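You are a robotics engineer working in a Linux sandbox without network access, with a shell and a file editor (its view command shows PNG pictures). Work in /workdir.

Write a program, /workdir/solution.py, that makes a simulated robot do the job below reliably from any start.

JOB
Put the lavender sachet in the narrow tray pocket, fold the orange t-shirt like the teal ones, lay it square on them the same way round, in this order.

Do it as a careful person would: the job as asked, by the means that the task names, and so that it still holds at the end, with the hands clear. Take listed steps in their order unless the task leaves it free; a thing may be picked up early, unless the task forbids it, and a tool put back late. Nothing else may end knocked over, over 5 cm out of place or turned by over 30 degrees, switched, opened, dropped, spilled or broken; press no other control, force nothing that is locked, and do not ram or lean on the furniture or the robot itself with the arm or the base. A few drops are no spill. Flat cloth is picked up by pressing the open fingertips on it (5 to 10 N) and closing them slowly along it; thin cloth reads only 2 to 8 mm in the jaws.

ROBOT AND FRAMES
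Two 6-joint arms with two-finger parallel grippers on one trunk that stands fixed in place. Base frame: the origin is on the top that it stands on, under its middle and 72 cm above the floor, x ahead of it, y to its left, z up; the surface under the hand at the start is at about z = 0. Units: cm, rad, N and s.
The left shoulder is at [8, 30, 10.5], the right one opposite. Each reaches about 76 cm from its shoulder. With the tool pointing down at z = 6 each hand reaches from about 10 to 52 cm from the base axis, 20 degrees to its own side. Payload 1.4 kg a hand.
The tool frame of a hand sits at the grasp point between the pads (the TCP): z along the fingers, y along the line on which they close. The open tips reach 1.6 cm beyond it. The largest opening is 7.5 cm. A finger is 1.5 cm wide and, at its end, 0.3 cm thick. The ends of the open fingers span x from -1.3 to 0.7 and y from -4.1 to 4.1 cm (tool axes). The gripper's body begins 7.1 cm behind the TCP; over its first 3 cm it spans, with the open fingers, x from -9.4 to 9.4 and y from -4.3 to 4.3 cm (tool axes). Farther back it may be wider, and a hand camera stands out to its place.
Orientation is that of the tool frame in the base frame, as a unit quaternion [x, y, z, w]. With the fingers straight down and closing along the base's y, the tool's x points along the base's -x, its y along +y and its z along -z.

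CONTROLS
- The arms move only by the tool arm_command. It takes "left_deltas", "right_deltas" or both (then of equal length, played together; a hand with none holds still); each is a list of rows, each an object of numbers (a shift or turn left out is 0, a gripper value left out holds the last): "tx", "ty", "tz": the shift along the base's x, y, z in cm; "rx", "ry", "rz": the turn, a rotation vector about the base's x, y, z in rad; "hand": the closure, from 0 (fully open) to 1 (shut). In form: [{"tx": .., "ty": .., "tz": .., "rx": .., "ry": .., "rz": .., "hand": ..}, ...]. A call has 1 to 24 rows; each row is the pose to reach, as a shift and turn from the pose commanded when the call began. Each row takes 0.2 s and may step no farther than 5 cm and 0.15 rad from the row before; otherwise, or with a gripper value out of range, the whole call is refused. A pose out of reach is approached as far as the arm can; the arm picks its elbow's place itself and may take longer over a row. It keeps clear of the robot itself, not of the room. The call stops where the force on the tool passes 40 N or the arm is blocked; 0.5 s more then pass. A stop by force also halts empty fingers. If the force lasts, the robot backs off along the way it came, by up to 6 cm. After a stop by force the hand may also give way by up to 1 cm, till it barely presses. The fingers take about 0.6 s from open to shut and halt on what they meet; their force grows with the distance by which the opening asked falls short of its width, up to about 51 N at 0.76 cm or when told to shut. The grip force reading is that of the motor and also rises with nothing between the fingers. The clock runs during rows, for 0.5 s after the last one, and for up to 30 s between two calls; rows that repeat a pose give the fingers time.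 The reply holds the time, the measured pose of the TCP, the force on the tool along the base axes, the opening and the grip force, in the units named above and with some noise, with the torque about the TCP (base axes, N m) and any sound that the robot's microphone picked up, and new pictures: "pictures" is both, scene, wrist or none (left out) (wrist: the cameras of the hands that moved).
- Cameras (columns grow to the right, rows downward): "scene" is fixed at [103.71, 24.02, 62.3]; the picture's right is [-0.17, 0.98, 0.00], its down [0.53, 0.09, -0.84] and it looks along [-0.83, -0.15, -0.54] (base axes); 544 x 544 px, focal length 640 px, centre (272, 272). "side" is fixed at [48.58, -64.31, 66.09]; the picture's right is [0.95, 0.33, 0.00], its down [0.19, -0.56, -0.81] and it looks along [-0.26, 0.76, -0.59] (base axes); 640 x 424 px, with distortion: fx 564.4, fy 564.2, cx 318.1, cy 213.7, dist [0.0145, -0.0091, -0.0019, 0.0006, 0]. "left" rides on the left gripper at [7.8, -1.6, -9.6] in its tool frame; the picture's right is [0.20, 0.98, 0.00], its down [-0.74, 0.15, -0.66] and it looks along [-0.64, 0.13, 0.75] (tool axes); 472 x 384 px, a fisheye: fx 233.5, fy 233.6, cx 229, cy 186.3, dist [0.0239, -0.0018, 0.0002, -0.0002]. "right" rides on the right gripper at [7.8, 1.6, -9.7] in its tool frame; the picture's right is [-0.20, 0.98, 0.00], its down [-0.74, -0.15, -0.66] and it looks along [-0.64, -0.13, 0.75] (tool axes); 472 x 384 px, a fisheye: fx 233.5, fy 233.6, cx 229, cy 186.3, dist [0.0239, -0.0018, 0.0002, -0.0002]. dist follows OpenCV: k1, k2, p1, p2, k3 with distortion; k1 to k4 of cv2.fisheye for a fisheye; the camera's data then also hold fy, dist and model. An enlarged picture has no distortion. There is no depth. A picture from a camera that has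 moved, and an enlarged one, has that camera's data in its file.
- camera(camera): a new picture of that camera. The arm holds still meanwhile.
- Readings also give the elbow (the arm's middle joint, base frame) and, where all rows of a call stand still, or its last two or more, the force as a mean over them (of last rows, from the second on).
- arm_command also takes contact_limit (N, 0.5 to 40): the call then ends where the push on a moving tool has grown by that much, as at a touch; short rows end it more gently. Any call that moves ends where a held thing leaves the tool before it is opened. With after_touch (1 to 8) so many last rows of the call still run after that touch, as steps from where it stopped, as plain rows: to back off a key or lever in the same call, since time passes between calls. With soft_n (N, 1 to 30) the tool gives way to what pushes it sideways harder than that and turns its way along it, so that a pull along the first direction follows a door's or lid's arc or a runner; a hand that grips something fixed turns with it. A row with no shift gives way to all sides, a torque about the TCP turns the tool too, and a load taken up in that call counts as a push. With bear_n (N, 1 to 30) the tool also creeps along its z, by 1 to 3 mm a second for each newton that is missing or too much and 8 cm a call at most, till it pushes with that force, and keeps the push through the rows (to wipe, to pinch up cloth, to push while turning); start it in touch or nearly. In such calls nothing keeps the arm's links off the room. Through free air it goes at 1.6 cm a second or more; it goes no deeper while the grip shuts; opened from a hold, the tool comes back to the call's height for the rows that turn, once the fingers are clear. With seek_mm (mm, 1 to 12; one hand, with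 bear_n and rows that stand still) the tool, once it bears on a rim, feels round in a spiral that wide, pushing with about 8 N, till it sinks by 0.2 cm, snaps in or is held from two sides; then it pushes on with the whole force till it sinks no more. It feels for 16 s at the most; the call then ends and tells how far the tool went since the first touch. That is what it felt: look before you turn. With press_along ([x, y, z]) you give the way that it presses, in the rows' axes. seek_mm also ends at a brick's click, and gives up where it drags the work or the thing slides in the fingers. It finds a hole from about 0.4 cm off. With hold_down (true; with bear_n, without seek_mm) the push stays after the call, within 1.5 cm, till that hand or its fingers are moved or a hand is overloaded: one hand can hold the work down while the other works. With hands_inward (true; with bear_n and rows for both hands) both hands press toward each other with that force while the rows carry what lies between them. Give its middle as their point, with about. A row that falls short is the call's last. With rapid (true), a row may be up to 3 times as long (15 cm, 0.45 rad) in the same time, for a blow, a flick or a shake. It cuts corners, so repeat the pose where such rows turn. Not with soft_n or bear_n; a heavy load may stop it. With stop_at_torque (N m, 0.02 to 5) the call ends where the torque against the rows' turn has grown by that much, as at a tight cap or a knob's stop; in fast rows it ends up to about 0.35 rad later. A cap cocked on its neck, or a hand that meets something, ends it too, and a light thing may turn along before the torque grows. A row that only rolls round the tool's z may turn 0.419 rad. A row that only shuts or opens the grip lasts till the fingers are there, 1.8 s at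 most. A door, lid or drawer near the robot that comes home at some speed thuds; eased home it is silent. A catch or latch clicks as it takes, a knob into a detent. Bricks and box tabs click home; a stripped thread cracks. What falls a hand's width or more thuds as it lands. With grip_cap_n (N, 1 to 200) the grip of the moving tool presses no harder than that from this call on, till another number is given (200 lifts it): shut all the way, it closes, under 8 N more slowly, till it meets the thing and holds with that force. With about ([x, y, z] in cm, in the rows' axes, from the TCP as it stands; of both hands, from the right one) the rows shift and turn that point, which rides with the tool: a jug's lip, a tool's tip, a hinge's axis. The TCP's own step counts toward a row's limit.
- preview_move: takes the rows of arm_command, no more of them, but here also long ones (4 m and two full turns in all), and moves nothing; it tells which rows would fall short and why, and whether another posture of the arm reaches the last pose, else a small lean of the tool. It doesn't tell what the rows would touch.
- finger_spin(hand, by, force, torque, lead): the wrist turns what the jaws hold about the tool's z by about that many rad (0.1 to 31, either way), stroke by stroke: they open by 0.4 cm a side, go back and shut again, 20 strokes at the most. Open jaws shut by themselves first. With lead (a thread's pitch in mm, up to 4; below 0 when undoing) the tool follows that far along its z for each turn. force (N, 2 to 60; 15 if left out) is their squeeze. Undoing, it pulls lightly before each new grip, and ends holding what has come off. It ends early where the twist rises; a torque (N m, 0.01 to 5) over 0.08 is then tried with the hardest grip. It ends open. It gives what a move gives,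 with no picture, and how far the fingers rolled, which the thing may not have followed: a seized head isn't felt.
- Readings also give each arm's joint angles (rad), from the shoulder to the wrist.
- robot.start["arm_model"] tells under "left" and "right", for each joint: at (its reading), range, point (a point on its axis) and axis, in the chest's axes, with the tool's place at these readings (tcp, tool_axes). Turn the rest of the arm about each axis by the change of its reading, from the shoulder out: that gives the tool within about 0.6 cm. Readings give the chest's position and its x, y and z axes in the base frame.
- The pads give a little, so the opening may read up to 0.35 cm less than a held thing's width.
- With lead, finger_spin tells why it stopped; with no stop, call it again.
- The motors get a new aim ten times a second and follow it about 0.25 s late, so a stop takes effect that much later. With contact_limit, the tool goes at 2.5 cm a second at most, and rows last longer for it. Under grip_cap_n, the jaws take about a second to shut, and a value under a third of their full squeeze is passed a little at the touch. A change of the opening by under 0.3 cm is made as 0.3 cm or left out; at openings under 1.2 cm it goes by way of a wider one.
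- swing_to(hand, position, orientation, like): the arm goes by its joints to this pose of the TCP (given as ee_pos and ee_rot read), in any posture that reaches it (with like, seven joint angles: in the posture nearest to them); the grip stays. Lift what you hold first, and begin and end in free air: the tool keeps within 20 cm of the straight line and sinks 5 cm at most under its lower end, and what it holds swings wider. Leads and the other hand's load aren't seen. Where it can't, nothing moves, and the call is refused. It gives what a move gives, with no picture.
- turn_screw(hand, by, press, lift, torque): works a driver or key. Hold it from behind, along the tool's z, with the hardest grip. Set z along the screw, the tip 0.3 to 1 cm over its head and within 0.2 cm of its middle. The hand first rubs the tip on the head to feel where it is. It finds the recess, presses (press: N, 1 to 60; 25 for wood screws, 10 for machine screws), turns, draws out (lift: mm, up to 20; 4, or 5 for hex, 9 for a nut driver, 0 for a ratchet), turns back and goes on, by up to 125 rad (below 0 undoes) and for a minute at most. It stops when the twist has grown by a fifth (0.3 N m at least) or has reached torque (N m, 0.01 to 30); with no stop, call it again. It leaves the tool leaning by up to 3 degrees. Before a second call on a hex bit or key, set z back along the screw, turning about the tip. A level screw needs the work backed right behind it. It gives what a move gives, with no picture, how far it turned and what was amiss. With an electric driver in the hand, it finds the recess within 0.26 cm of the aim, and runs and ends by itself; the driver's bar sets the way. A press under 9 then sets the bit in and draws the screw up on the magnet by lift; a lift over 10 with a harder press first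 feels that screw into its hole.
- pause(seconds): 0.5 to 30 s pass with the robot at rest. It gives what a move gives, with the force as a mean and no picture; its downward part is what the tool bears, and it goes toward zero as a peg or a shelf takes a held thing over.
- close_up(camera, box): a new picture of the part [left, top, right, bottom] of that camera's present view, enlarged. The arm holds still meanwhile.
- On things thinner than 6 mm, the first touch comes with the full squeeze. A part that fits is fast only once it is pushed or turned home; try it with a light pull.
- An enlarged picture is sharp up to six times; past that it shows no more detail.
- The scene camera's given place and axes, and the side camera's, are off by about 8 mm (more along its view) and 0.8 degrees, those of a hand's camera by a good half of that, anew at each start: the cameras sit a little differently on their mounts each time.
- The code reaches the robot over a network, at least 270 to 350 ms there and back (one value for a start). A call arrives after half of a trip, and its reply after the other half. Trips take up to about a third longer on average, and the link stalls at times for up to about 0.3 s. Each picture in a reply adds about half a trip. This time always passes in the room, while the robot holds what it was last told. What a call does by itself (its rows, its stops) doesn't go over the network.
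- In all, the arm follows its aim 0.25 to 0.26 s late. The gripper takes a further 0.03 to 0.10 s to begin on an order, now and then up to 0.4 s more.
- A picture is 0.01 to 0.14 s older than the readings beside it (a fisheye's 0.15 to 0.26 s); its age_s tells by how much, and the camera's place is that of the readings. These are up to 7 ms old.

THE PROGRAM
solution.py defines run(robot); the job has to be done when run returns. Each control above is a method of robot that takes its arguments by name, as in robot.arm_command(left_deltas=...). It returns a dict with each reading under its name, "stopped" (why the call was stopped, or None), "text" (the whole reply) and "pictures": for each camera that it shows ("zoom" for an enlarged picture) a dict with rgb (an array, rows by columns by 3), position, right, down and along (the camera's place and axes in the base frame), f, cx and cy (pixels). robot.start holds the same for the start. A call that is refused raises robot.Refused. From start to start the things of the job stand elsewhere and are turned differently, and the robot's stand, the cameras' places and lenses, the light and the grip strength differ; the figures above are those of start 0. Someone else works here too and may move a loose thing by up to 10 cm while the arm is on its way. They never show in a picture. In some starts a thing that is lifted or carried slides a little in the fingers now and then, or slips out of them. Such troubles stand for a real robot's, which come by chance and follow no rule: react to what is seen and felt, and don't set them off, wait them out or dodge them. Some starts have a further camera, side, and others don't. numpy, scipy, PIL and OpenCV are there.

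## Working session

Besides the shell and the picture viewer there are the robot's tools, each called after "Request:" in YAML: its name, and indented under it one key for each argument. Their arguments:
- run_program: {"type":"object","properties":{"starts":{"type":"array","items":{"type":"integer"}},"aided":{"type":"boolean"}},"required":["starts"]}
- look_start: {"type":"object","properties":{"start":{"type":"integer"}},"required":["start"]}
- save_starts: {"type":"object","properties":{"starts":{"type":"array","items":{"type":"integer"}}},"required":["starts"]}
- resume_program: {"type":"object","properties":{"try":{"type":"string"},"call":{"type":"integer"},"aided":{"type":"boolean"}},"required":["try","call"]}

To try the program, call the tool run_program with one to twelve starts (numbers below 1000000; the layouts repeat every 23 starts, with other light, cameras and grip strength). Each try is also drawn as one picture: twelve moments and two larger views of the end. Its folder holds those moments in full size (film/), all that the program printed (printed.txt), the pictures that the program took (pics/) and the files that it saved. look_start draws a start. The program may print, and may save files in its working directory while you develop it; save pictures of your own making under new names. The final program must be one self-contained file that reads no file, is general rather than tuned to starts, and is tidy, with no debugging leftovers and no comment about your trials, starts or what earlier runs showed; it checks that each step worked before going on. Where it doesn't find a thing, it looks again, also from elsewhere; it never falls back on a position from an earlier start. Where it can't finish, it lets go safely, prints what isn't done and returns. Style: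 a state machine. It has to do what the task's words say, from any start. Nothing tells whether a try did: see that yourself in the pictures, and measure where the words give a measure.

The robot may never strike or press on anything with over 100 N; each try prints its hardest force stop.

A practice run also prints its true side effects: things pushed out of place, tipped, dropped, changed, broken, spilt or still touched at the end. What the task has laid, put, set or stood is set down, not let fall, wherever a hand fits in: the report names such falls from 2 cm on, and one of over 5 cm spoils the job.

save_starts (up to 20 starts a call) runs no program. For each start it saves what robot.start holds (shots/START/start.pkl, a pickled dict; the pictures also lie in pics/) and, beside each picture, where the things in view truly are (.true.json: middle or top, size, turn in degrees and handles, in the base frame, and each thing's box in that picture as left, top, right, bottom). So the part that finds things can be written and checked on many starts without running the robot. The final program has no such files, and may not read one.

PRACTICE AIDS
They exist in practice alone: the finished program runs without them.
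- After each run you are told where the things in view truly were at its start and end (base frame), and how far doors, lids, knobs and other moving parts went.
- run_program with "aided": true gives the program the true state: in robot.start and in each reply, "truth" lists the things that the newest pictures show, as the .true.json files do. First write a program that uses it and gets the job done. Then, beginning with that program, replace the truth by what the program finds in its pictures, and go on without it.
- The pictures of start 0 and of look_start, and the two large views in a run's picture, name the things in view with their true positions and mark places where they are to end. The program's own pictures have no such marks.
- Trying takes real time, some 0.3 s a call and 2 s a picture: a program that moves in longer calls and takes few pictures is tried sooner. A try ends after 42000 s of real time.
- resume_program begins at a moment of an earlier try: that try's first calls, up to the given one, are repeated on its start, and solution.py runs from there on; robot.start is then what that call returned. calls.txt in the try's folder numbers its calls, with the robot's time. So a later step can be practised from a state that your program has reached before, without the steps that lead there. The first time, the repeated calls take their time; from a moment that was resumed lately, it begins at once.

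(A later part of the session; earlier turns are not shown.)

```bash
cd /workdir && cat src/a_kin.py
```

```text
"""Puts the sachet in the tray's pocket, then spreads, folds and stacks the t-shirt.

Lengths are in cm, angles in rad, and the position of a hand is that of its fingertips.
"""
import math
from collections import Counter, namedtuple

import cv2
import numpy as np
from scipy import ndimage, stats
from scipy.spatial.transform import Rotation


class Trouble(Exception):
    """A step did not go as planned."""


class Slipped(Trouble):
    """What a hand held has left its fingers."""


# ---------------------------------------------------------------- geometry

HANDS = ('left', 'right')
SIDE = {'left': 1.0, 'right': -1.0}
OTHER = {'left': 'right', 'right': 'left'}
DOWN = np.diag([-1.0, 1.0, -1.0])
UP = np.array([0.0, 0.0, 1.0])


def wrap(a):
    return (a + math.pi) % (2 * math.pi) - math.pi


def norm(v):
    return np.linalg.norm(v, axis=-1)


def unit(v):
    return np.asarray(v, float) / (norm(v) + 1e-9)


def angle(v):
    return math.atan2(v[1], v[0])


def heading(a):
    return np.array([math.cos(a), math.sin(a)])


def left_of(v):
    return np.array([-v[1], v[0]])


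def at(xy, z):
    return np.array([xy[0], xy[1], z], float)


def turn(vector):
    return Rotation.from_rotvec(vector).as_matrix()


def turn_between(start, end):
    return Rotation.from_matrix(end @ start.T).as_rotvec()


def lean(R, toward, by):
    """R with the fingers swung toward a level direction."""
    return turn([by * toward[1], -by * toward[0], 0.0]) @ R


def tool(yaw):
    """Fingers straight down, the camera looking along `yaw` and the jaws closing across it."""
    return turn([0, 0, yaw]) @ DOWN


class Frame:
    """Level axes: s runs along `along`, t to its left."""

    def __init__(self, origin, along):
        self.origin, self.along = np.asarray(origin, float), unit(along)
        self.across = left_of(self.along)

    def point(self, s, t=0.0):
        return self.origin + s * self.along + t * self.across

    def s(self, xy):
        return (xy - self.origin) @ self.along

    def t(self, xy):
        return (xy - self.origin) @ self.across

    def covers(self, xy, size, margin=0.0):
        return (abs(self.s(xy)) < size[0] / 2 + margin) & (abs(self.t(xy)) < size[1] / 2 + margin)


# ---------------------------------------------------------------- reach and clearance

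BASE = {'left': np.array([6.0, 30.0]), 'right': np.array([6.0, -30.0])}
UPPER, FORE, BEND, WRIST, TOOL_Z, TOOL_X, TIP = 26.4, 25.22, 0.2402, 7.4, 18.23, 4.41, 1.6
Q_LOW = np.array([-2.4, -1.45, 0.3, -1.49, -1.45, -2.0])
Q_HIGH = np.array([2.4, 2.0, 2.8, 1.49, 1.45, 2.0])

# Spheres that cover the left arm: link, place in the link's axes, radius. The last two are its camera.
SPHERES = np.array([
    (0, 0, 0, -8.5, 4.6), (0, 2.5, 0, 0.6, 4.7), (0, 7.9, 0, -4.1, 1.9),
    (1, 0, 0, 3.1, 5.1), (1, 0.6, 0, 8.7, 3.7), (1, 0, 0, 15, 3.6), (1, 0, 0, 20, 3.4), (1, 0, 0, 26.4, 4.3),
    (2, -4, 0, 5, 3.3), (2, -3, 0, 10, 3.3), (2, -2, 0, 15, 2.8), (2, -1, 0, 20, 2.6),
    (2, 0, 3, 25.2, 3), (2, 0, -3, 25.2, 3),
    (3, -4, 0, 2.5, 2.8), (3, -4.7, 0, 7.4, 2.8), (3, -8.5, 0, 7.6, 3), (4, 0, 0, 0.5, 3), (4, 0, 0, 4.2, 2.8),
    (5, 0, 2.6, -1.4, 0.7), (5, 0, -2.6, -1.4, 0.7), (5, -2.4, 3, -4.6, 1.4), (5, -2.4, -3, -4.6, 1.4),
    (5, -7.6, 2.9, -9.8, 2.1), (5, -7.6, -2.9, -9.8, 2.1), (5, -1.2, 3.3, -9.4, 2), (5, -1.2, -3.3, -9.4, 2),
    (5, 3.7, -1.1, -14.3, 1.3), (5, 7.7, -1.7, -12, 1.8)])
LINK, RADIUS = SPHERES[:, 0].astype(int), SPHERES[:, 4]
WHOLE_ARM, SHOULDER, GRIPPER, GRIPPER_BODY = slice(None), slice(0, 6), slice(-10, None), slice(-6, None)


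def small_turns():
    """Rotations of growing size, finely spaced at first."""
    fine, coarse = (np.mgrid[-n:n + 1, -n:n + 1, -n:n + 1].reshape(3, -1).T * step for n, step in ((7, 0.035), (14, 0.11)))
    vectors = np.vstack([fine, coarse[norm(coarse) > 0.25]])
    return turn(vectors[np.argsort(norm(vectors), kind='stable')[:12000]])


NUDGES = small_turns()


def azimuth(hand, p):
    return angle(np.asarray(p[:2]) - BASE[hand])


def droop(hand, p):
    """How far an arm that reaches to p bends down under its weight, which its readings don't show."""
    return 3.3e-4 * norm(p[:2] - BASE[hand]) ** 2


def off_base(hand, p):
    """The position nearest p that is far enough from the arm's base, and from the trunk, for a hand at that height."""
    for centre, least in ((BASE[hand], min(10.5 + 0.35 * p[2], 14.0)), (np.zeros(2), 11.0)):
        p = at(centre + unit(p[:2] - centre) * max(norm(p[:2] - centre), least), p[2])
    return p


def clear_of_base(y, by):
    """The least x at which a place at this y lies that far from the right arm's base."""
    return BASE['right'][0] + math.sqrt(max(by ** 2 - (y - BASE['right'][1]) ** 2, 0))


def farthest_x(hand, y, z):
    """How far ahead a hand gets at this y and z."""
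    radius = 2.0 + math.sqrt(74.0 ** 2 - (z - 10.5) ** 2)
    return BASE[hand][0] + math.sqrt(radius ** 2 - (y - BASE[hand][1]) ** 2)


def joints(hand, p, R):
    """Joint angles for fingertip poses of any leading shape; zero where the wrist is over the base."""
    wrist = p - TOOL_Z * R[..., 2] - TOOL_X * R[..., 0]
    offset, z = wrist[..., :2] - BASE[hand], R[..., 2]
    yaw, radius = np.arctan2(offset[..., 1], offset[..., 0]), norm(offset)
    c, s = np.cos(yaw), np.sin(yaw)
    side = np.arcsin(np.clip(c * z[..., 1] - s * z[..., 0], -1, 1))
    pitch = (np.arctan2(c * z[..., 0] + s * z[..., 1], z[..., 2]) + 1) % (2 * math.pi) - 1
    r, h = radius - WRIST * np.sin(pitch) - 2.0, wrist[..., 2] - WRIST * np.cos(pitch) - 10.5
    elbow = np.arccos(np.clip((r * r + h * h - UPPER ** 2 - FORE ** 2) / (2 * UPPER * FORE), -1, 1))
    shoulder = np.arctan2(r, h) - np.arctan2(FORE * np.sin(elbow), UPPER + FORE * np.cos(elbow))
    unrolled = np.stack([np.cos(pitch) * c, np.cos(pitch) * s, -np.sin(pitch)], -1)
    roll = np.arctan2(-(unrolled * R[..., 1]).sum(-1), (unrolled * R[..., 0]).sum(-1))
    return np.stack([yaw, shoulder, elbow, pitch - shoulder - elbow - BEND, side, roll], -1) * (radius > 3.0)[..., None]


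def spheres(hand, p, R):
    """Centres of the spheres that cover an arm."""
    q = joints(hand, p, R)
    c, s, o = np.cos(q[..., 0]), np.sin(q[..., 0]), np.zeros_like(q[..., 0])
    out, left, up = np.stack([c, s, o], -1), np.stack([-s, c, o], -1), np.stack([o, o, o + 1], -1)

    def pitched(a):
        cos, sin = np.cos(a)[..., None], np.sin(a)[..., None]
        return np.stack([cos * out - sin * up, left, sin * out + cos * up], -1)

    axes = [pitched(a) for a in (o, q[..., 1], q[..., 1:3].sum(-1), q[..., 1:4].sum(-1) + BEND)]
    axes += [np.stack([axes[3][..., 0], np.cross(R[..., 2], axes[3][..., 0]), R[..., 2]], -1), R + 0 * axes[0]]
    origins = [at(BASE[hand], 10.5) + 0 * out]
    for step in (2 * out, UPPER * axes[1][..., 2], FORE * axes[2][..., 2], WRIST * axes[3][..., 2]):
        origins.append(origins[-1] + step)
    origins.append(p + 0 * out)
    local = SPHERES[:, 1:4].copy()
    local[-2:, 1] *= SIDE[hand]
    return np.stack(origins, -2)[..., LINK, :] + (np.stack(axes, -3)[..., LINK, :, :] @ local[..., None])[..., 0]


def gap(a, b, part_a=WHOLE_ARM, part_b=WHOLE_ARM):
    """Least distance between two sets of spheres."""
    a, b = a[..., part_a, :], b[..., part_b, :]
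    squared = (a * a).sum(-1)[..., :, None] + (b * b).sum(-1)[..., None, :] - 2 * a @ np.swapaxes(b, -1, -2)
    return (np.sqrt(np.maximum(squared, 0)) - RADIUS[part_a, None] - RADIUS[part_b]).min((-1, -2))


def attitudes(inward, tilt=0.0, dip=0.0, loose=False, turned=(-1, 1), firm=1.0):
    """Orientations that close about along `inward`, each with a cost.

    The hand leans across its jaws by about `tilt`, and along them by `dip`, which lowers the outer finger; if `loose`, by about that.
    `turned` lists the sides (+1: left of `inward`) to which its camera may look.
    """
    swerves = [0, -0.12, 0.12, -0.25, 0.25, -0.45, 0.45, -0.7, 0.7, -1.0, 1.0]
    dips = dip + np.arange(-1.0, 0.7, 0.2) if loose else [dip]
    swerve, side, t, d = (v.ravel() for v in np.meshgrid(swerves, turned, np.arange(-0.8, 0.81, 0.1), dips))
    yaw = angle(inward) + swerve + side * math.pi / 2
    R = Rotation.from_euler('ZXY', np.c_[yaw, -side * d, -t]).as_matrix() @ DOWN
    cost = firm * abs(swerve) + 0.8 * abs(t - tilt) + 1.5 * np.maximum(-t, 0) * (not loose) + 1.5 * abs(d - dip)
    return R, cost


class Space:
    """Tells which hand poses are within reach and clear of the robot, the table, what stands on it and a wall beside it."""

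    def __init__(self):
        self.blocks, self.wall = [], np.inf

    def height(self, xy):
        z = np.zeros(xy.shape[:-1])
        for frame, size in self.blocks:
            z = np.maximum(z, size[2] * frame.covers(xy, size, 1.5))
        return z

    def allows(self, hand, p, R, margin=0.0, other=None):
        q = joints(hand, p, R)
        ok = ((q > Q_LOW + margin) & (q < Q_HIGH - margin)).all(-1)
        if ok.any():
            c = spheres(hand, np.broadcast_to(p, R.shape[:-1])[ok], R[ok])
            body, pole = c[:, GRIPPER_BODY], np.where(c[..., 2] - RADIUS < 10, 6.0, 3.5)
            clear = gap(c, c, GRIPPER, SHOULDER) > 1.3 + 15 * margin
            clear &= ((norm(c[..., :2]) - RADIUS > pole) & (c[..., 1] + RADIUS < self.wall)).all(-1)
            clear &= (body[..., 2] - RADIUS[GRIPPER_BODY] > self.height(body[..., :2]) + 0.3).all(-1)
            if other is not None:
                clear &= gap(c, other[ok] if other.ndim == 3 else other) > 1.2 + 15 * margin
            ok[ok] = clear
        return ok

    def fit(self, hand, p, R, margin=0.0, other=None):
        """An allowed orientation near R: leant outward if that helps, else turned any way."""
        leant = turn(np.arange(0, 2.2, 0.025)[:, None] * at(-left_of(heading(azimuth(hand, p))), 0)) @ R
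        q = joints(hand, p, leant)
        R = leant[((q > Q_LOW + margin) & (q < Q_HIGH - margin))[:, 1:4].all(-1).argmax()]
        for nudges in np.split(NUDGES, [1, 100, 500, 1500, 3500, 7000]):
            ok = self.allows(hand, p, nudges @ R, margin, other)
            if ok.any():
                return nudges[ok.argmax()] @ R
        raise Trouble(f'the {hand} hand cannot reach {np.round(p, 1)}')

    def choose(self, wishes, other=None):
        """The cheapest orientations that suit one or both hands. wishes: hand -> (positions, orientations, costs)."""
        options = {}
        for hand, (positions, R, cost) in wishes.items():
            cost = cost + 0.05 * abs(joints(hand, positions[0], R)[:, 5])
            for p in positions:
                ok = self.allows(hand, p, R, 0.03, other)
                R, cost = R[ok], cost[ok]
                if not len(R):
                    raise Trouble(f'the {hand} hand cannot work at {np.round(p, 1)}')
            order = np.argsort(cost)
            order = np.r_[order[:50], order[50::1 + len(order) // 60]]
            options[hand] = R[order], cost[order], spheres(hand, positions[0], R[order])
        if len(options) == 1:
            return {hand: R[0] for hand, (R, _, _) in options.items()}
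        (R_left, cost_left, left), (R_right, cost_right, right) = options['left'], options['right']
        room = gap(left[:, None], right[None])
        total = np.where(room > 1.8, cost_left[:, None] + cost_right + 0.15 * np.maximum(3.5 - room, 0), np.inf)
        i, j = np.unravel_index(total.argmin(), total.shape)
        if np.isinf(total[i, j]):
            raise Trouble("the hands are in each other's way")
        return {'left': R_left[i], 'right': R_right[j]}
```

```bash
cd /workdir && grep -e EDGE -e MEASURE -e "STATE spread" runs/028_start9/log.txt; awk '/STATE spread_by_hem/,/STATE fold_sides/' runs/028_start9/log.txt | grep -v -e PIC -e TRUTH | cut -c1-200 | tail -9; cat prof.py; python prof.py 028 0 1 7 21 114 5 9 19
```

```text
  EDGE 58.8
STATE spread_by_sleeves frame None
STATE spread_by_hem frame None
  MEASURE hem [11.7, -11.3] dir -1.5 flat True area 1481 neck s,t [45.7, 0.1]
[95.5 real 60] n13 gap11.6 l cmd[28.1, -0.1, -0.9] at[28.3, -0.9, 0.3] Fz5.5 w0.35 r cmd[25.6, -25.1, -0.9] at[26.5, -24.2, -0.0] Fz8.3 w0.35 
[101.2 real 149] n23 gap11.6 l cmd[63.3, 0.6, 41.5] at[62.3, -0.5, 42.0] Fz3.6 w0.35 r cmd[63.3, -25.9, 41.5] at[62.9, -24.5, 41.9] Fz6.2 w0.32 
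[106.2 real 134] n21 gap13.3 l cmd[17.3, 0.6, 1.4] at[17.9, -0.7, 1.5] Fz0.7 w0.32 r cmd[17.3, -25.9, 1.4] at[17.7, -25.5, 1.6] Fz0.8 w0.32 
[109.0 real 60] n7 gap11.9 l cmd[17.3, 0.6, 8.4] at[17.3, 0.7, 7.9] Fz-2.6 w2.78 r cmd[18.6, -25.4, 8.4] at[18.4, -25.6, 8.0] Fz-3.4 w2.75 
STATE check_flat frame None
[110.7 real 5] n4 gap19.5 l cmd[26.0, 13.3, 19.0] at[26.1, 13.1, 18.5] Fz-1.1 w2.78 r cmd[26.0, -38.7, 19.0] at[26.0, -38.6, 18.9] Fz-4.5 w2.75 
  collar [[32.5, 7.8], [33.6, -1.3]]
  MEASURE hem [11.7, -11.3] dir -1.5 flat True area 1481 neck s,t [45.7, 0.1]
STATE fold_sides frame [11.7, -11.3, -1.5]
"""prof.py run starts: side profile of the strip (after fold_sides) in the frame hem middle -> collar"""
exec(open('/workdir/dev/vt2.py').read())
run=sys.argv[1]; SS=[1.5,4,7,10,13,16,19,22,25,28,31,34,37,39]; A=[]; ims=[]
print('s      ',' '.join(f'{s:5.0f}' for s in SS))
for n in map(int,sys.argv[2:]):
    d=f'runs/{run}_start{n}'
    try:
        L=open(d+'/log.txt').read().splitlines(); fr=eval([l for l in L if l.startswith('STATE fold_sides')][0].split('frame')[1]); S=Frame(fr[:2],heading(math.radians(fr[2])))
    except Exception: continue
    st=stages(d); M=tablemask(n)
    def outl(x,z):
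        v=View(pic(x[3]),z); o=Outline(); o.add(v,M); return v,o
    v0,o0=outl([x for x in st if x[0]=='check_flat'][-1],0.3)
    e=lambda o,s,sd,t0:(lambda p:np.nan if p is None else S.t(p))(o.edge(S.point(s,sd*t0),sd*S.across,7,1.0))
    mid=np.nanmedian([(e(o0,s,1,15)+e(o0,s,-1,15))/2 for s in (6,9,12,15,18)]); p=o0.edge(S.point(0,mid),-S.along,5,5); s0=S.s(p)
    S=Frame(S.point(s0,mid),S.along)
    v,o=outl([x for x in st if x[0]=='fold_sides'][-1],0.8)
    P=np.array([[e(o,s,sd,8) for s in SS] for sd in (1,-1)]); A.append(P)
    for k,r in zip('LR',P): print(f'{n:4d} {k} ',' '.join(f'{x:5.1f}' for x in r))
    ims.append(draw(v,S.point(21),24,o.cloth,text=str(n),size=300,polys=[([S.point(s,t) for s,t in((0,9),(42,9),(42,-9),(0,-9))],(255,255,255))]))
A=np.array(A)
for k,f in (('mean',np.nanmean),('sd',np.nanstd)):
    for r in f(A,0): print(f'{k:7s}',' '.join(f'{x:5.1f}' for x in r))
grid(ims,6)
s           2     4     7    10    13    16    19    22    25    28    31    34    37    39
   0 L    5.8   6.0   6.2   6.6   7.4   8.1   8.6   8.9   9.3   9.6   8.5   8.4   8.1   7.8
   0 R   -8.8  -9.0  -9.0  -9.0  -8.9  -9.1  -9.1  -8.9  -8.9  -8.5  -8.4  -8.2  -8.0  -7.8
   1 L    6.2   6.5   6.8   7.1   7.4   7.6   7.7   7.6   7.6   7.9   8.5   7.6   7.4   7.4
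   1 R   -8.9  -8.8  -8.8  -9.0  -9.5  -9.6  -9.5  -9.4  -9.1  -8.9  -8.8  -8.6  -8.2  -8.2
   7 L    7.7   7.7   8.1   8.6   9.0   9.3   9.6   9.5   9.4   9.5   9.5   9.5   9.1   8.7
   7 R  -10.5   nan  -8.6  -8.9  -8.8  -8.6  -8.7  -8.5  -8.5  -8.2  -8.4  -8.5  -8.1  -8.2
  21 L    8.3   8.6   8.9   9.0   9.2   9.3   9.3   9.2   9.0   8.8   8.7   8.2   8.0   7.6
  21 R   -9.5  -9.5  -9.6  -9.6  -9.5  -8.9  -9.1  -9.2  -9.1  -9.0  -8.7  -8.3  -7.8  -7.6
 114 L    8.8   9.0   8.9   8.9   9.1   9.1   9.1   9.1   8.9   8.7   8.9   8.5   7.9   7.6
 114 R   -7.6  -7.9  -8.5  -9.8 -10.5 -10.4  -9.9  -9.6  -9.3  -9.3  -9.1  -8.9  -8.7  -8.4
   5 L    7.8   8.2   8.3   8.3   8.6   8.4   8.6   8.6   8.4   8.4   8.1   8.1   7.7   7.5
   5 R   -8.7  -8.7  -8.5  -8.5  -9.1  -9.2  -9.2  -9.2  -9.1  -8.9  -8.7  -8.5  -8.1  -7.9
   9 L    9.2   9.1   9.2   9.1   9.3   9.4   9.5   9.3   8.9   8.8   8.8   8.6   8.3   8.0
   9 R   -8.8  -8.9  -9.3 -10.1 -10.1  -9.8  -9.4  -9.3  -9.1  -8.9  -8.5  -8.4  -8.6  -8.8
  19 L    5.7   6.0   6.3   6.9   7.4   7.5   7.8   8.1   8.3   8.4   8.4   8.5   7.9   7.4
  19 R  -10.7 -10.8 -10.9 -10.7 -10.7 -10.9 -10.8 -10.7 -10.6 -10.8 -10.7 -10.7 -10.2 -10.1
mean      7.4   7.6   7.8   8.1   8.4   8.6   8.8   8.8   8.7   8.8   8.7   8.4   8.0   7.8
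mean     -9.2  -9.1  -9.2  -9.4  -9.7  -9.6  -9.5  -9.3  -9.2  -9.1  -8.9  -8.8  -8.5  -8.4
sd        1.3   1.2   1.1   1.0   0.8   0.7   0.7   0.6   0.5   0.5   0.4   0.5   0.5   0.4
sd        1.0   0.8   0.8   0.7   0.7   0.7   0.6   0.6   0.6   0.7   0.7   0.8   0.7   0.7
```

View /tmp/a.png

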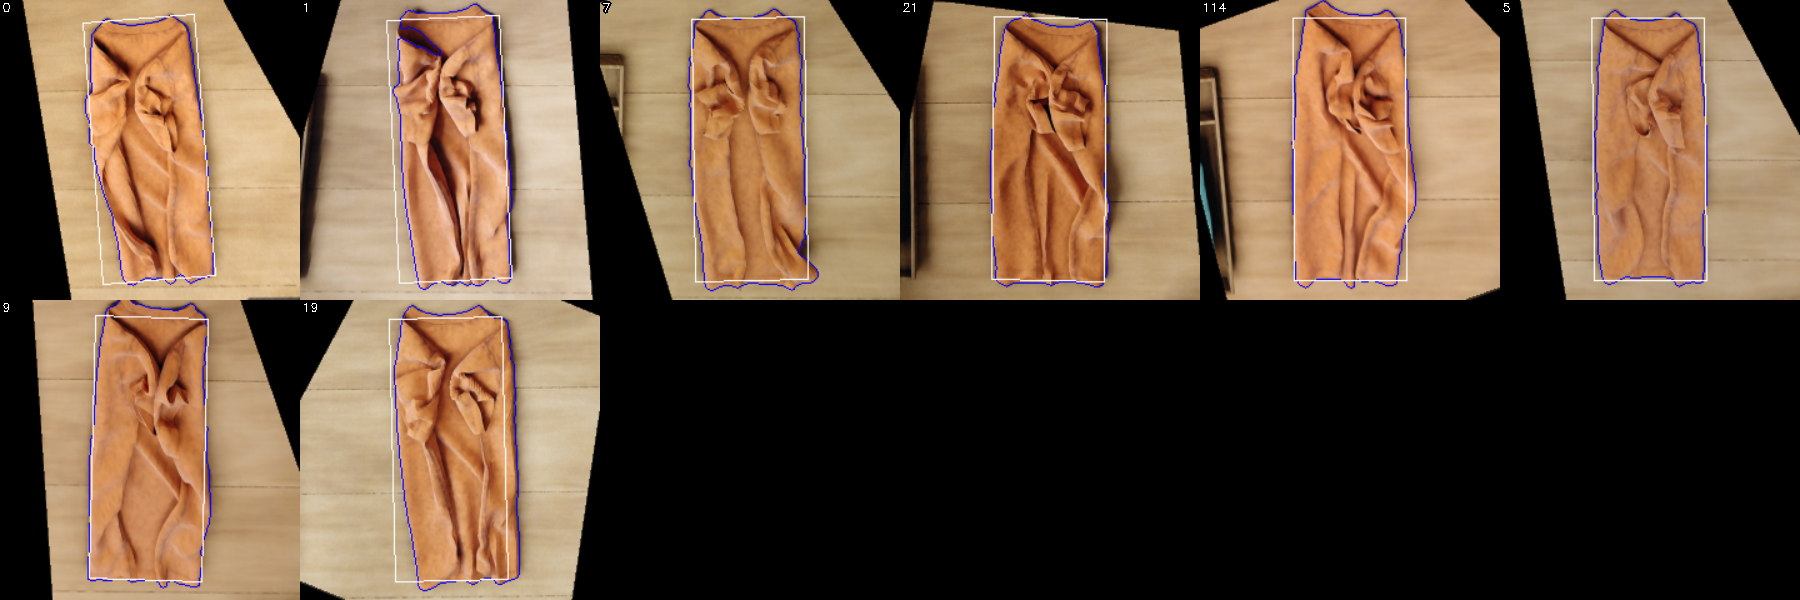

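```bash
cd /workdir && cat src/c_see.py
```

```text
# ---------------------------------------------------------------- vision

SCALE = 5
CORNER = np.array([0.0, -60.0])
GRID = CORNER + np.moveaxis(np.mgrid[:76 * SCALE, :124 * SCALE], 0, -1) / SCALE


def project(picture, points):
    """Pixels of base-frame points."""
    d = (points - picture['position']).astype(np.float32)
    x, y, z = (d @ np.float32(picture[axis]) for axis in ('right', 'down', 'along'))
    if picture.get('model') == 'fisheye':
        r, k = np.hypot(x, y), picture['dist']
        t = np.arctan2(r, z)
        scale = t * (1 + k[0] * t ** 2 + k[1] * t ** 4) / np.maximum(r, 1e-6)
    else:
        scale = 1 / np.maximum(z, 1e-3)
    return np.stack([picture['cx'] + picture['f'] * scale * x, picture['cy'] + picture['f'] * scale * y], -1).astype(np.float32)


def disc(radius):
    return cv2.getStructuringElement(cv2.MORPH_ELLIPSE, (2 * radius + 1,) * 2)


def opened(mask, radius):
    return cv2.morphologyEx(mask.astype(np.uint8), cv2.MORPH_OPEN, disc(radius)) > 0


def closed(mask, radius):
    return cv2.morphologyEx(mask.astype(np.uint8), cv2.MORPH_CLOSE, disc(radius)) > 0


def grown(mask, radius):
    return cv2.dilate(mask.astype(np.uint8), disc(radius)) > 0


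def largest(mask):
    count, labels, sizes, _ = cv2.connectedComponentsWithStats(mask.astype(np.uint8))
    return labels == 1 + sizes[1:, cv2.CC_STAT_AREA].argmax() if count > 1 else np.zeros(mask.shape, bool)


def area(mask):
    return mask.sum() / SCALE ** 2


def cells(mask, z):
    """The base-frame points of a mask's cells at height z; None for no mask."""
    return None if mask is None else np.insert(GRID[mask], 2, z, 1)


def sample(values, frame, s, t):
    """Values of the grid at places in a frame."""
    indices = (frame.point(s[..., None], t[..., None]) - CORNER) * SCALE
    return cv2.remap(np.float32(values), np.float32(indices[..., ::-1]), None, cv2.INTER_LINEAR)


def straight_edge(values, frame):
    """Frame on the straight line near a frame's origin across which the values drop most, or None."""
    s, t = np.mgrid[-3.5:3.51:0.1, -7.5:7.51:0.5]
    drop = -ndimage.gaussian_filter1d(sample(values, frame, s, t), 3.0, axis=0, order=1)
    lanes, places = t[0], s[drop.argmax(0), 0]
    slope, offset = stats.siegelslopes(places, lanes)
    on = (abs(places - offset - slope * lanes) < 0.8) & (drop.max(0) > 0.01)
    if on.mean() < 0.6:
        return None
    slope, offset = np.polyfit(lanes[on], places[on], 1)
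    return Frame(frame.point(offset), frame.along - slope * frame.across)


def mount_error(picture, p, R, opening):
    """How far a hand's camera sits from its reading, in tool axes, judged by the fingertips. None if they don't show."""
    depth, across = np.mgrid[-30:31, -20:21] * 0.05
    width, weight = 0.14 + 0.27 * np.maximum(depth, 0), 1 / (0.6 + abs(depth))
    finger = weight * ((depth > 0) & (abs(across) < width - 0.05))
    around = weight * ((depth > -0.45) & (abs(across) < width + 0.4) & ((depth < -0.05) | (abs(across) > width + 0.05)))
    wedge = np.float32(around / around.sum() - finger / finger.sum())
    brightness = np.log(np.float32(picture['rgb'][..., 0]) + 25)
    camera = R.T @ (picture['position'] - p)
    z, y = np.mgrid[3.6:-4:-0.05, -3:3:0.05]
    normal, offset, inner = 0.02 * np.eye(3), np.zeros(3), np.s_[:-35, 22:-22]
    for side in (-1, 1):
        tip = np.array([0.3, side * (opening / 2 + 0.2), 0.0])
        plane = tip + np.stack([0 * z, y, z], -1)
        patch = cv2.remap(brightness, project(picture, p + plane @ R.T), None, cv2.INTER_LINEAR)
        score = cv2.filter2D(patch, -1, wedge)[inner]
        best = np.unravel_index(score.argmax(), score.shape)
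        if score[best] < 0.25:
            return None
        ray = unit(plane[inner][best] - camera)
        across_ray = np.eye(3) - np.outer(ray, ray)
        normal, offset = normal + across_ray, offset + across_ray @ (tip - camera)
    error = np.linalg.solve(normal, offset)
    return error if norm(error) < 2.5 else None


class View:
    """A picture redrawn from above on the level plane at height z. A hand's view is truest under its fingertips."""

    def __init__(self, picture, z, fingertips=None):
        self.camera, self.z = picture['position'], z
        pixels = project(picture, np.dstack([GRID, np.full(GRID.shape[:2], z)]))
        self.seen = ((pixels > 1) & (pixels < np.array(picture['rgb'].shape[1::-1]) - 2)).all(-1)
        self.distance = np.full(GRID.shape[:2], 15.0)
        if fingertips is not None:
            self.distance = norm(GRID - fingertips[:2])
            self.seen &= self.distance < 30
        if picture.get('model') == 'fisheye':
            self.seen &= norm(pixels - [picture['cx'], picture['cy']]) < 1.05 * picture['f']
        smooth = cv2.GaussianBlur(np.float32(picture['rgb']) / 255, (0, 0), 0.7)
        self.rgb = cv2.remap(smooth, pixels, None, cv2.INTER_LINEAR)
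        self.light, self.red, self.yellow = np.moveaxis(cv2.cvtColor(self.rgb, cv2.COLOR_RGB2Lab), -1, 0)
        self.warm = self.seen & (self.yellow > 6) & (self.light > 20) & (self.red > -10)

    def glare(self, where):
        """The share of a part of the view that is too bright for the camera."""
        part = self.warm & where
        return np.mean(self.rgb[part, 0] > 0.99) if part.any() else 0.0

    def patch(self, colour, least_area):
        """The largest patch in which `colour` is positive, or None."""
        mask = largest(closed(opened(self.seen & (colour > 0), 1), 5))
        return ndimage.binary_fill_holes(mask) if area(mask) > least_area else None

    def sachet(self):
        """Frame along the lavender sachet, or None."""
        wood = np.median(self.yellow[self.warm]) if self.warm.any() else 20.0
        purple = np.minimum(self.red - 5, 0.5 * self.red - self.yellow - 12)
        core = self.patch(purple, 5)
        if core is None:
            return None
        cool = np.minimum(0.3 * (wood - 20), 3) + 0.3 * self.red - self.yellow
        lit = grown(core, 12) & (self.light > 0.5 * np.median(self.light[core]))
        mask = self.patch(np.where(lit, np.minimum(cool, self.red - 2), -1), 12)
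        if mask is None or area(mask) > 60:
            return None
        centre, (a, b), degrees = cv2.minAreaRect(np.float32(GRID[opened(mask, 2)]))
        return Frame(centre, heading(math.radians(degrees + 90 * (a < b))))

    def pile(self):
        """Frame at the middle of the teal pile's far edge, pointing away from the robot, or None."""
        mask = self.patch(-self.red - 0.2 * self.yellow - 7, 80)
        if mask is None:
            return None
        points = GRID[mask]
        cut = grown(~self.seen, 2)[mask]
        frame = Frame(points.mean(0), [1, 0])
        for _ in range(3):
            s, t = frame.s(points), frame.t(points)
            far = np.median([s[abs(t - lane) < 0.3].max(initial=-99) for lane in np.arange(-4, 4.1, 0.5)])
            rows = [(row - far, abs(s - row) < 0.25) for row in far - np.arange(3.5, 20.0, 0.5)]
            middles = [(row, (t[on].max() + t[on].min()) / 2) for row, on in rows
                       if on.any() and not cut[on].any() and np.ptp(t[on]) > 14]
            if len(middles) < 8:
                return None
            slope, offset = np.polyfit(*np.transpose(middles), 1)
            frame = Frame(frame.point(far, offset), frame.along + slope * frame.across)
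        return frame

    def pocket(self, guess):
        """Frame across the tray's pocket, fitted to its two long walls, or None. Their tops are lighter than their insides."""
        s, t = np.mgrid[-6:6.01:0.1, -9:9.01:0.4]
        light = np.where(self.seen, np.log(self.light + 8), np.nan)
        width, best, found = 58, 0.1, None
        shifts = s[width // 2 + 2:-width // 2 - 2, 0]
        for swerve in np.arange(-0.15, 0.151, 0.01):
            frame = Frame(guess.origin, guess.along + swerve * guess.across)
            patch = sample(light, frame, s, t)
            rise = np.nan_to_num(np.clip(patch[4:] - patch[:-4], -0.15, 0.15)).mean(1)
            near, far = -rise[:-width], rise[width:]
            score = np.minimum(near + far, 3 * np.minimum(near, far) + 0.05) * (abs(shifts) < 2.2)
            if score.max() > best:
                best, found = score.max(), Frame(frame.point(shifts[score.argmax()]), frame.along)
        return found

    def table_edge(self, y):
        """The x at which the table top ends around this y, or else the farthest x in sight."""
        strip = abs(GRID[0, :, 1] - y) < 14
        light, seen = np.log(self.light[:, strip] + 5), self.seen[:, strip]
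        for row in range(47 * SCALE, len(GRID) - SCALE):
            columns = seen[row + SCALE]
            if columns.sum() < 3 * SCALE:
                break
            before, after = np.median(light[row - 6:row, columns], 0), light[row + 1:row + SCALE, columns].max(0)
            if np.median(before - after) > 0.1:
                break
        return GRID[row, 0, 0]

    def shirt(self, table):
        """Mask of the orange shirt, or None if it can't be told from the wood. `table` masks the open table."""
        if area(self.warm & table) < 60:
            return None
        bright = np.percentile(self.light[self.warm & table], 70)
        clipped = np.clip(2 * self.glare(table) - 0.7, 0, 1)
        tone = cv2.GaussianBlur((1 - 0.8 * clipped) * self.red + (0.15 + 0.65 * clipped) * self.yellow, (0, 0), 0.8)
        values = tone[self.warm & table & (self.light > 0.65 * bright)]
        wood, orange = np.percentile(values, [8, 98])
        for _ in range(6):
            limit = wood + max(0.42 * (orange - wood), 5.5)
            if area(values > limit) < 8:
                return None
            wood, orange = np.median(values[values <= limit]), np.median(values[values > limit])
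        limit += 0.22 * clipped * (orange - wood)
        sure = opened(self.warm & (self.light > np.where(table, 0.25, 0.72) * bright) & (tone > limit), 1)
        sure &= largest(grown(sure & table, 6)) | ~table
        # Glare gives cloth and wood the same colour; there the cloth's shadow line decides.
        glare = self.rgb[..., 0] > 0.955 * np.percentile(self.rgb[..., 0][self.warm], 99.8)
        doubtful = grown(sure, 2) | (self.warm & grown(glare, 2) & grown(sure, 18))
        markers = np.where(sure, 2, np.where(doubtful, 0, 1)).astype(np.int32)
        cv2.watershed((self.rgb * 255).astype(np.uint8), markers)
        return ndimage.binary_fill_holes(largest(opened(closed(markers == 2, 2), 2)))


class Outline:
    """The shirt's outline, pieced together from the views taken since it was last touched."""

    def __init__(self):
        self.cloth, self.seen = np.zeros((2, *GRID.shape[:2]), bool)
        self.distance = np.full(GRID.shape[:2], np.inf)

    def add(self, view, table):
        cloth = view.shirt(table)
        if cloth is None:
            return
        known = cloth | (view.seen & ~grown(table & opened(~view.warm, 2), 2))
        self.seen |= view.seen
        better = known & (view.distance <= self.distance)
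        self.cloth[better], self.distance[better] = cloth[better], view.distance[better]

    def rim(self, wanted):
        """The best seen of the outline's points for which `wanted` holds."""
        bare = ~self.cloth & np.isfinite(self.distance)
        rim = largest(opened(self.cloth, 2)) & grown(opened(bare, 2), 2)
        points, distance = GRID[rim], self.distance[rim]
        keep = wanted(points)
        return points[keep & (distance < distance[keep].min() + 9)] if keep.any() else points[keep]

    def corner(self, outward, near, radius):
        """The point within `radius` of `near` that lies farthest outward, or None."""
        points = self.rim(lambda p: norm(p - near) < radius)
        if len(points) < 10:
            return None
        reach = points @ outward
        return points[reach > reach.max() - 0.25].mean(0)

    def edge(self, near, outward, reach=5.0, half=1.5):
        """Where the line through `near` leaves the cloth in the direction `outward`, or None."""
        frame = Frame(near, outward)
        points = self.rim(lambda p: frame.covers(p, (2 * reach, 2 * half)))
        lane = np.floor(frame.t(points) * 2.5)
        outermost = [frame.s(points[lane == i]).max() for i in np.unique(lane)]
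        return frame.point(np.median(outermost)) if len(outermost) >= 2.5 * half else None

    def middle(self, near=None, radius=4.0):
        """The middle of the cloth, or of its part around `near`."""
        points = GRID[largest(self.cloth)]
        if near is not None:
            points = points[norm(points - near) < radius]
        return points.mean(0) if len(points) else None


class Eyes:
    """Gives views from the newest pictures, with the cameras' places corrected by what has been seen."""

    def __init__(self, arms):
        self.arms, self.mount_errors, self.sightings = arms, {hand: [] for hand in HANDS}, []
        # Seen from the side or from behind, the arms hide the work, so the other fixed camera may be the better one.
        askew = {name: abs(angle(-self.picture(name)['along'])) + handicap
                 for name, handicap in (('scene', 0.0), ('side', 0.5)) if name in arms.reading['pictures']}
        self.fixed = min(askew, key=askew.get)
        self.fixed_position = self.picture(self.fixed)['position']
        for hand in HANDS:
            self.note_mount(hand)

    def picture(self, camera, points=None):
        """A camera's picture since the last move; with points, an enlarged one of them, exposed for that part alone."""
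        robot, pictures, key = self.arms.robot, self.arms.reading['pictures'], camera if points is None else (camera, 'enlarged')
        if key not in pictures and points is None:
            pictures[key] = robot.camera(camera=camera)['pictures'][camera]
        elif key not in pictures:
            whole = self.picture(camera)
            pixels, size = project(whole, points), np.array(whole['rgb'].shape[1::-1])
            box = *np.clip(pixels.min(0), 0, size - 61), *np.clip(pixels.max(0), 60, size - 1)
            pictures[key] = robot.close_up(camera=camera, box=[int(v) for v in box])['pictures']['zoom']
        return pictures[key] | {name: np.array(pictures[key][name], float) for name in ('position', 'right', 'down', 'along')}

    def forget(self):
        self.arms.reading['pictures'] = {}

    def note_mount(self, hand):
        error = mount_error(self.picture(hand), *self.arms.pose(hand), self.arms.width(hand)) if self.arms.jaws[hand] > 2 else None
        if error is not None:
            self.mount_errors[hand].append(error)

    def hand(self, hand, z, part=None):
        """The view from a hand, or an enlarged one of the part of the table that `part` masks."""
        if part is None:
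            self.note_mount(hand)
        picture, (p, R) = self.picture(hand, cells(part, z)), self.arms.pose(hand)
        picture['position'] += R @ np.median(self.mount_errors[hand] or [np.zeros(3)], 0) - droop(hand, p) * UP
        return View(picture, z, p)

    def scene_turn(self):
        """The small turn of the fixed camera that best explains where the hands found what it showed."""
        seen, found = ([unit(pair[k] - self.fixed_position) for pair in self.sightings] + list(0.15 * np.eye(3)) for k in (0, 1))
        return Rotation.align_vectors(found, seen)[0].as_matrix()

    def scene(self, z, part=None):
        """The view from the fixed camera, or an enlarged one of the part of the table that `part` masks."""
        correction = self.scene_turn()
        points = None if part is None else self.fixed_position + (cells(part, z) - self.fixed_position) @ correction
        picture = self.picture(self.fixed, points)
        return View(picture | {axis: correction @ picture[axis] for axis in ('right', 'down', 'along')}, z)

    def calibrate(self, seen, found):
        """Takes a point as the fixed camera showed it and as a hand's camera found it."""
        if norm(seen - found) < (4.0 if self.sightings else 7.0):
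            self.sightings.append((self.fixed_position + self.scene_turn().T @ (seen - self.fixed_position), found))
```

```bash
cd /workdir && for r in 025 027 028; do for d in runs/${r}_start*; do n=${d##*start}; echo -n "$r $n $(grep CAMERA $d/log.txt | cut -c8-) "; grep MEASURE $d/log.txt | tail -1 | sed -e 's/  MEASURE//' -e 's/flat.*neck//' | tr '\n' ' '; awk '/STATE fold_sides/,/STATE fold_in_half/' $d/log.txt | grep GRIP | head -4 | sed -e 's/.*moved//' -e 's/yaw.*//' | tr -d '\n'; echo; done; done
```

```text
025 111 scene  hem [16.0, 2.3] dir 3.1  s,t [41.0, -1.2]  [0.0, -0.0]   [0.0, -0.5]  
025 114 side 
025 127 side  hem [15.0, 3.0] dir 0.1  s,t [42.0, -0.2]  [0.0, -0.2]   [0.0, -0.2]   [0.0, -0.2]   [-0.0, 0.2]  
025 147 side 
025 15 scene  hem [12.8, 3.4] dir -1.0  s,t [41.3, -0.2]  [-0.0, -1.0]   [-0.0, -0.5]   [-0.0, -0.3]   [-0.0, -1.0]  
025 18 scene  hem [12.6, -10.2] dir 0.2  s,t [41.6, -0.7]  [-0.0, 0.9]   [0.0, -0.8]   [-0.0, 0.1]   [0.0, -0.6]  
025 19 scene  hem [13.9, 2.0] dir 1.8  s,t [44.0, -0.0]  [0.0, -0.4]   [0.0, -1.2]   [-0.1, 1.8]   [-0.1, 2.0]  
025 2 scene  hem [15.6, -13.8] dir 1.8  s,t [42.3, 0.1]  [0.0, -0.5]   [0.0, -1.2]   [0.0, -0.0]   [-0.0, 0.7]  
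025 21 scene  hem [15.9, -16.5] dir -0.4  s,t [42.4, 0.1]  [-0.0, -0.4]   [0.0, 0.6]   [0.0, 0.4]   [0.0, 0.8]  
025 3 scene  hem [15.2, -3.4] dir 1.3  s,t [41.1, -0.3]  [0.0, -0.8]   [0.0, -0.5]   [0.0, -0.7]   [0.0, -0.6]  
025 7 scene  hem [14.9, -12.7] dir 7.8  s,t [44.1, -0.9]  [0.1, -0.9]   [0.1, -1.0]   [0.0, -0.2]   [0.0, -0.4]  
025 9 scene  hem [15.6, -15.2] dir 0.6  s,t [42.0, -0.8]  [0.0, -0.0]   [0.0, -0.6]   [0.0, -1.0]   [0.0, -0.6]  
027 0 scene  hem [14.5, -4.3] dir 4.4  s,t [42.2, -1.2]  [-0.1, 0.8]   [0.0, -0.4]   [0.1, -1.0]   [0.1, -1.5]  
027 10 scene  hem [14.8, -9.6] dir -0.1  s,t [42.8, 0.1]  [-0.0, -0.5]   [-0.0, -0.8]   [0.0, 0.6]   [0.0, 0.9]  
027 114 side  hem [14.6, -13.9] dir -0.0  s,t [42.9, 0.2]  [-0.0, -0.9]   [-0.0, -0.6]   [0.0, 0.2]   [0.0, 1.2]  
027 127 side  hem [14.7, 3.2] dir 2.7  s,t [41.9, -0.0]  [0.0, -0.3]   [0.0, -0.2]   [0.0, -0.4]   [-0.0, 0.5]  
027 13 scene  hem [11.3, 2.1] dir 2.7  s,t [42.6, -0.4]  [-0.0, 0.1]   [-0.0, 0.0]   [0.0, -0.4]   [0.0, -0.0]  
027 15 scene  hem [12.7, 3.5] dir -2.2  s,t [41.2, -0.1]  [-0.0, -1.0]   [-0.0, -1.2]   [-0.1, -1.4]   [-0.0, -1.0]  
027 16 scene  hem [15.2, -10.9] dir -0.8  s,t [41.5, 0.0]  [-0.0, -0.2]   [-0.0, -0.6]   [-0.0, -0.2]   [-0.0, -0.3]  
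027 19 scene  hem [14.2, 2.2] dir 1.2  s,t [43.3, 0.2]  [0.0, -0.2]   [0.0, -0.5]   [-0.0, 1.9]   [-0.0, 1.1]  
027 2 scene  hem [15.2, -13.8] dir 2.3  s,t [42.4, 0.1]  [0.0, -0.8]   [0.0, -0.6]   [0.0, -0.2]   [-0.0, 0.4]  
027 21 scene  hem [15.3, -16.9] dir -1.2  s,t [42.5, 0.2]  [-0.0, -0.4]   [0.0, 0.3]   [0.0, 0.3]   [0.0, 0.7]  
027 5 scene  hem [15.4, -7.4] dir 0.6  s,t [41.5, -1.1]  [0.0, -0.1]   [0.0, -0.4]   [0.0, -1.0]   [0.0, -1.1]  
027 7 scene  hem [14.8, -12.7] dir 1.7  s,t [42.1, -1.1]  [0.0, -0.4]   [0.0, -0.6]   [0.0, -0.6]   [0.0, -0.1]  
028 0 scene  hem [14.4, -4.2] dir 4.4  s,t [42.4, -1.3]  [-0.0, 0.6]   [0.1, -0.9]   [0.1, -0.7]   [0.1, -1.2]  
028 1 scene  hem [14.7, 0.0] dir 2.6  s,t [42.2, 0.1]  [-0.0, 0.7]   [0.0, -0.3]   [-0.0, 0.3]   [-0.0, 0.0]  
028 114 side  hem [16.4, -11.6] dir 0.2  s,t [42.8, -0.1]  [0.0, -0.6]   [0.0, -0.4]   [0.0, -0.1]   [-0.0, 1.2]  
028 15 scene  hem [12.3, 3.2] dir -1.7  s,t [41.0, 0.1]  [-0.0, -0.7]   [-0.0, -0.2]   [-0.0, -0.8]   [-0.0, -0.2]  
028 16 scene  hem [15.1, -8.9] dir -2.6  s,t [41.7, 0.5]  [0.0, 0.1]   [-0.0, -0.7]   [0.0, 0.2]   [0.0, 0.2]  
028 18 scene  hem [12.5, -9.1] dir 3.0  s,t [42.7, -0.7]  [-0.0, 0.1]   [0.0, -0.8]   [-0.0, 0.2]   [-0.0, 0.7]  
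028 19 scene  hem [14.5, 2.0] dir 1.4  s,t [42.9, 0.1]  [0.0, -0.1]   [0.0, -1.1]   [-0.0, 1.9]   [-0.0, 1.6]  
028 2 scene  hem [17.0, -11.7] dir 2.5  s,t [41.8, 0.0]  [0.0, -0.5]   [0.0, 0.0]   [-0.0, 0.1]   [-0.0, 1.1]  
028 21 scene  hem [15.6, -14.7] dir -0.7  s,t [42.4, 0.3]  [-0.0, -0.4]   [0.0, 0.4]   [0.0, 0.2]   [0.0, 0.6]  
028 5 scene  hem [15.2, -7.8] dir 0.4  s,t [42.1, -0.8]  [-0.0, 0.2]   [0.0, -0.2]   [0.0, -1.2]   [0.0, -1.2]  
028 7 scene  hem [15.6, -11.1] dir 0.8  s,t [41.6, -1.0]  [0.0, -0.6]   [0.0, -0.4]   [0.0, -0.4]   [-0.0, 0.1]  
028 9 scene  hem [11.7, -11.3] dir -1.5  s,t [45.7, 0.1]  [-0.0, -1.1]   [-0.0, -0.6]   [-0.1, -2.5]   [-0.0, -0.3]  
```

```bash
cd /workdir && cat sf.py; for n in 0 1 19 15 16 5 21; do echo == $n; awk '/STATE fold_sides/,/STATE fold_in_half/' runs/028_start$n/log.txt | grep -v -e PIC -e TRUTH -e "26.0," | head -8 | cut -c1-170; done
```

```text
"""sf.py run starts: side folds in the shirt's frame"""
exec(open('/workdir/dev/vt2.py').read())
R=lambda v:np.round(np.array(v,float),1).tolist()
run=sys.argv[1]
for n in map(int,sys.argv[2:]):
    d=f'runs/{run}_start{n}'
    try: L=open(d+'/log.txt').read().splitlines(); I=[k for k,l in enumerate(L) if l.startswith('STATE fold_sides')]; fr=eval(L[I[0]].split('frame')[1])
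    except Exception: continue
    S=Frame(fr[:2],heading(math.radians(fr[2]))); P=lambda p:R([S.s(np.array(p[:2])),S.t(np.array(p[:2]))])
    a=[x for x in stages(d) if x[0]=='check_flat'][-1][1]; out=f"{n:3d} hemc {[P(p) for p in a['own_corners'][:2]]}"
    for i,j in list(zip(I,I[1:]))[0:3:2]:
        B=L[i:j]; g=[l for l in B if 'GRIP' in l][-1]; k=[m for m,l in enumerate(B) if l.startswith('[') and ', -0.9]' in l][-1]
        at_=lambda l:P(eval(re.search(r'at(\[.*?\])',l)[1])); hw=[l.split()[-1] for l in B if 'half_width' in l][-1]
        out+=f" | {g.split()[1][0]} hw{hw} grip{P(eval(re.search(r'\[.*?\]',g)[0]))} yaw{g.split('yaw')[1].split()[0]} shut{at_(B[k])} {re.search(r'w[0-9.]+',B[k])[0]} land{at_(B[k+1])}"
    print(out)
== 0
STATE fold_sides frame [14.4, -4.2, 4.4]
  half_width left (4, 7) 15.3
[111.5 real 7] n7 gap27.2 l cmd[20.3, 10.7, 4.8] at[20.4, 10.7, 5.4] Fz2.6 w3.38 left
  GRIP left [20.2, 12.2] moved [-0.0, 0.6]  yaw 4 z [-0.0, -0.0, -1.0]
[116.6 real 84] n13 gap28.1 l cmd[20.3, 11.3, -0.9] at[20.5, 10.2, 0.2] Fz6.8 w0.23 
[119.3 real 77] n9 gap10.7 l cmd[20.5, -0.7, 1.3] at[20.4, -0.4, 1.8] Fz1.0 w0.23 
[121.6 real 55] n7 gap8.0 l cmd[20.7, -3.8, 8.3] at[20.8, -3.4, 7.6] Fz-2.5 w2.83 
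STATE fold_sides frame [14.4, -4.2, 4.4]
== 1
STATE fold_sides frame [14.7, 0.0, 2.6]
  half_width left (4, 7) 15.8
[111.1 real 8] n7 gap27.5 l cmd[21.1, 15.3, 4.8] at[21.2, 15.4, 4.9] Fz3.0 w3.38 left
  GRIP left [21.0, 16.8] moved [-0.0, 0.7]  yaw 3 z [-0.0, -0.0, -1.0]
[119.6 real 122] n13 gap28.8 l cmd[21.0, 15.9, -0.9] at[21.3, 14.8, 0.3] Fz10.2 w0.56 
[122.4 real 70] n10 gap8.8 l cmd[20.9, 2.9, 1.3] at[21.0, 2.9, 1.7] Fz0.1 w0.22 
[124.6 real 48] n7 gap6.0 l cmd[21.1, -0.2, 8.3] at[21.3, -0.2, 7.8] Fz-0.2 w2.82 
STATE fold_sides frame [14.7, 0.0, 2.6]
== 19
STATE fold_sides frame [14.5, 2.0, 1.4]
  half_width left (4, 7) 16.2
[107.5 real 7] n7 gap28.5 l cmd[21.1, 17.5, 4.8] at[21.2, 17.6, 5.2] Fz3.1 w3.22 left
  GRIP left [21.1, 18.3] moved [0.0, -0.1]  yaw 1 z [-0.0, 0.0, -1.0]
[116.3 real 150] n13 gap29.3 l cmd[21.1, 17.4, -0.9] at[21.4, 16.5, 0.3] Fz10.7 w0.46 
[119.0 real 57] n9 gap8.9 l cmd[20.7, 5.0, 1.3] at[20.8, 5.2, 1.8] Fz-0.5 w0.23 
[121.3 real 46] n7 gap6.0 l cmd[20.8, 1.9, 8.3] at[20.8, 2.1, 8.1] Fz1.3 w2.83 
STATE fold_sides frame [14.5, 2.0, 1.4]
== 15
STATE fold_sides frame [12.3, 3.2, -1.7]
  half_width left (4, 7) 15.4
[137.2 real 7] n7 gap28.0 l cmd[19.8, 17.6, 4.8] at[19.8, 17.5, 5.0] Fz1.7 w3.38 left
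  GRIP left [19.8, 17.8] moved [-0.0, -0.7]  yaw -2 z [0.0, 0.0, -1.0]
[147.1 real 156] n13 gap28.0 l cmd[19.8, 16.9, -0.9] at[20.1, 16.3, 0.3] Fz11.8 w0.23 
[149.3 real 59] n7 gap10.7 l cmd[18.8, 7.3, 1.3] at[18.6, 7.2, 1.5] Fz-0.8 w0.21 
[151.6 real 53] n7 gap7.5 l cmd[18.7, 4.2, 8.3] at[18.9, 4.5, 7.7] Fz-3.4 w2.76 
STATE fold_sides frame [12.3, 3.2, -1.7]
== 16
STATE fold_sides frame [15.1, -8.9, -2.6]
  half_width left (4, 7) 15.8
[123.6 real 8] n7 gap26.3 l cmd[22.8, 5.7, 4.8] at[23.0, 5.5, 5.2] Fz1.5 w3.13 left
  GRIP left [22.9, 6.6] moved [0.0, 0.1]  yaw -3 z [-0.0, -0.0, -1.0]
[132.8 real 220] n13 gap27.0 l cmd[22.8, 5.8, -0.9] at[22.9, 4.9, 0.4] Fz7.6 w0.51 
[135.3 real 61] n8 gap10.5 l cmd[21.6, -6.0, 1.3] at[21.6, -5.6, 1.5] Fz0.0 w0.22 
[137.6 real 44] n7 gap8.2 l cmd[21.4, -9.2, 8.3] at[21.7, -8.9, 7.5] Fz-3.4 w2.79 
STATE fold_sides frame [15.1, -8.9, -2.6]
== 5
STATE fold_sides frame [15.2, -7.8, 0.4]
  half_width left (4, 7) 15.5
[110.0 real 7] n7 gap26.6 l cmd[22.1, 6.9, 4.8] at[22.3, 7.0, 5.3] Fz2.1 w3.36 left
  GRIP left [22.1, 8.0] moved [-0.0, 0.2]  yaw 0 z [-0.0, 0.0, -1.0]
[114.6 real 71] n13 gap27.3 l cmd[22.1, 7.1, -0.9] at[22.3, 6.3, 0.2] Fz6.4 w0.22 
[116.9 real 54] n7 gap11.0 l cmd[21.5, -4.4, 1.3] at[21.8, -4.4, 1.6] Fz-2.2 w0.22 
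[119.1 real 52] n7 gap8.6 l cmd[21.5, -7.5, 8.3] at[21.8, -7.5, 8.0] Fz-0.1 w2.78 
STATE fold_sides frame [15.2, -7.8, 0.4]
== 21
STATE fold_sides frame [15.6, -14.7, -0.7]
  half_width left (4, 7) 16.4
[125.7 real 7] n7 gap24.0 l cmd[22.8, 0.8, 4.8] at[23.1, 0.8, 5.4] Fz1.7 w3.4 left
  GRIP left [22.8, 1.2] moved [-0.0, -0.4]  yaw -1 z [-0.0, -0.0, -1.0]
[129.6 real 70] n13 gap23.5 l cmd[22.8, 0.3, -0.9] at[23.1, -0.5, 0.5] Fz7.0 w0.23 
[132.3 real 61] n9 gap9.8 l cmd[22.0, -11.7, 1.3] at[21.9, -11.6, 1.8] Fz-1.4 w0.23 
[134.6 real 43] n7 gap7.8 l cmd[21.9, -14.8, 8.3] at[22.3, -14.6, 7.8] Fz-2.4 w2.76 
STATE fold_sides frame [15.6, -14.7, -0.7]
```

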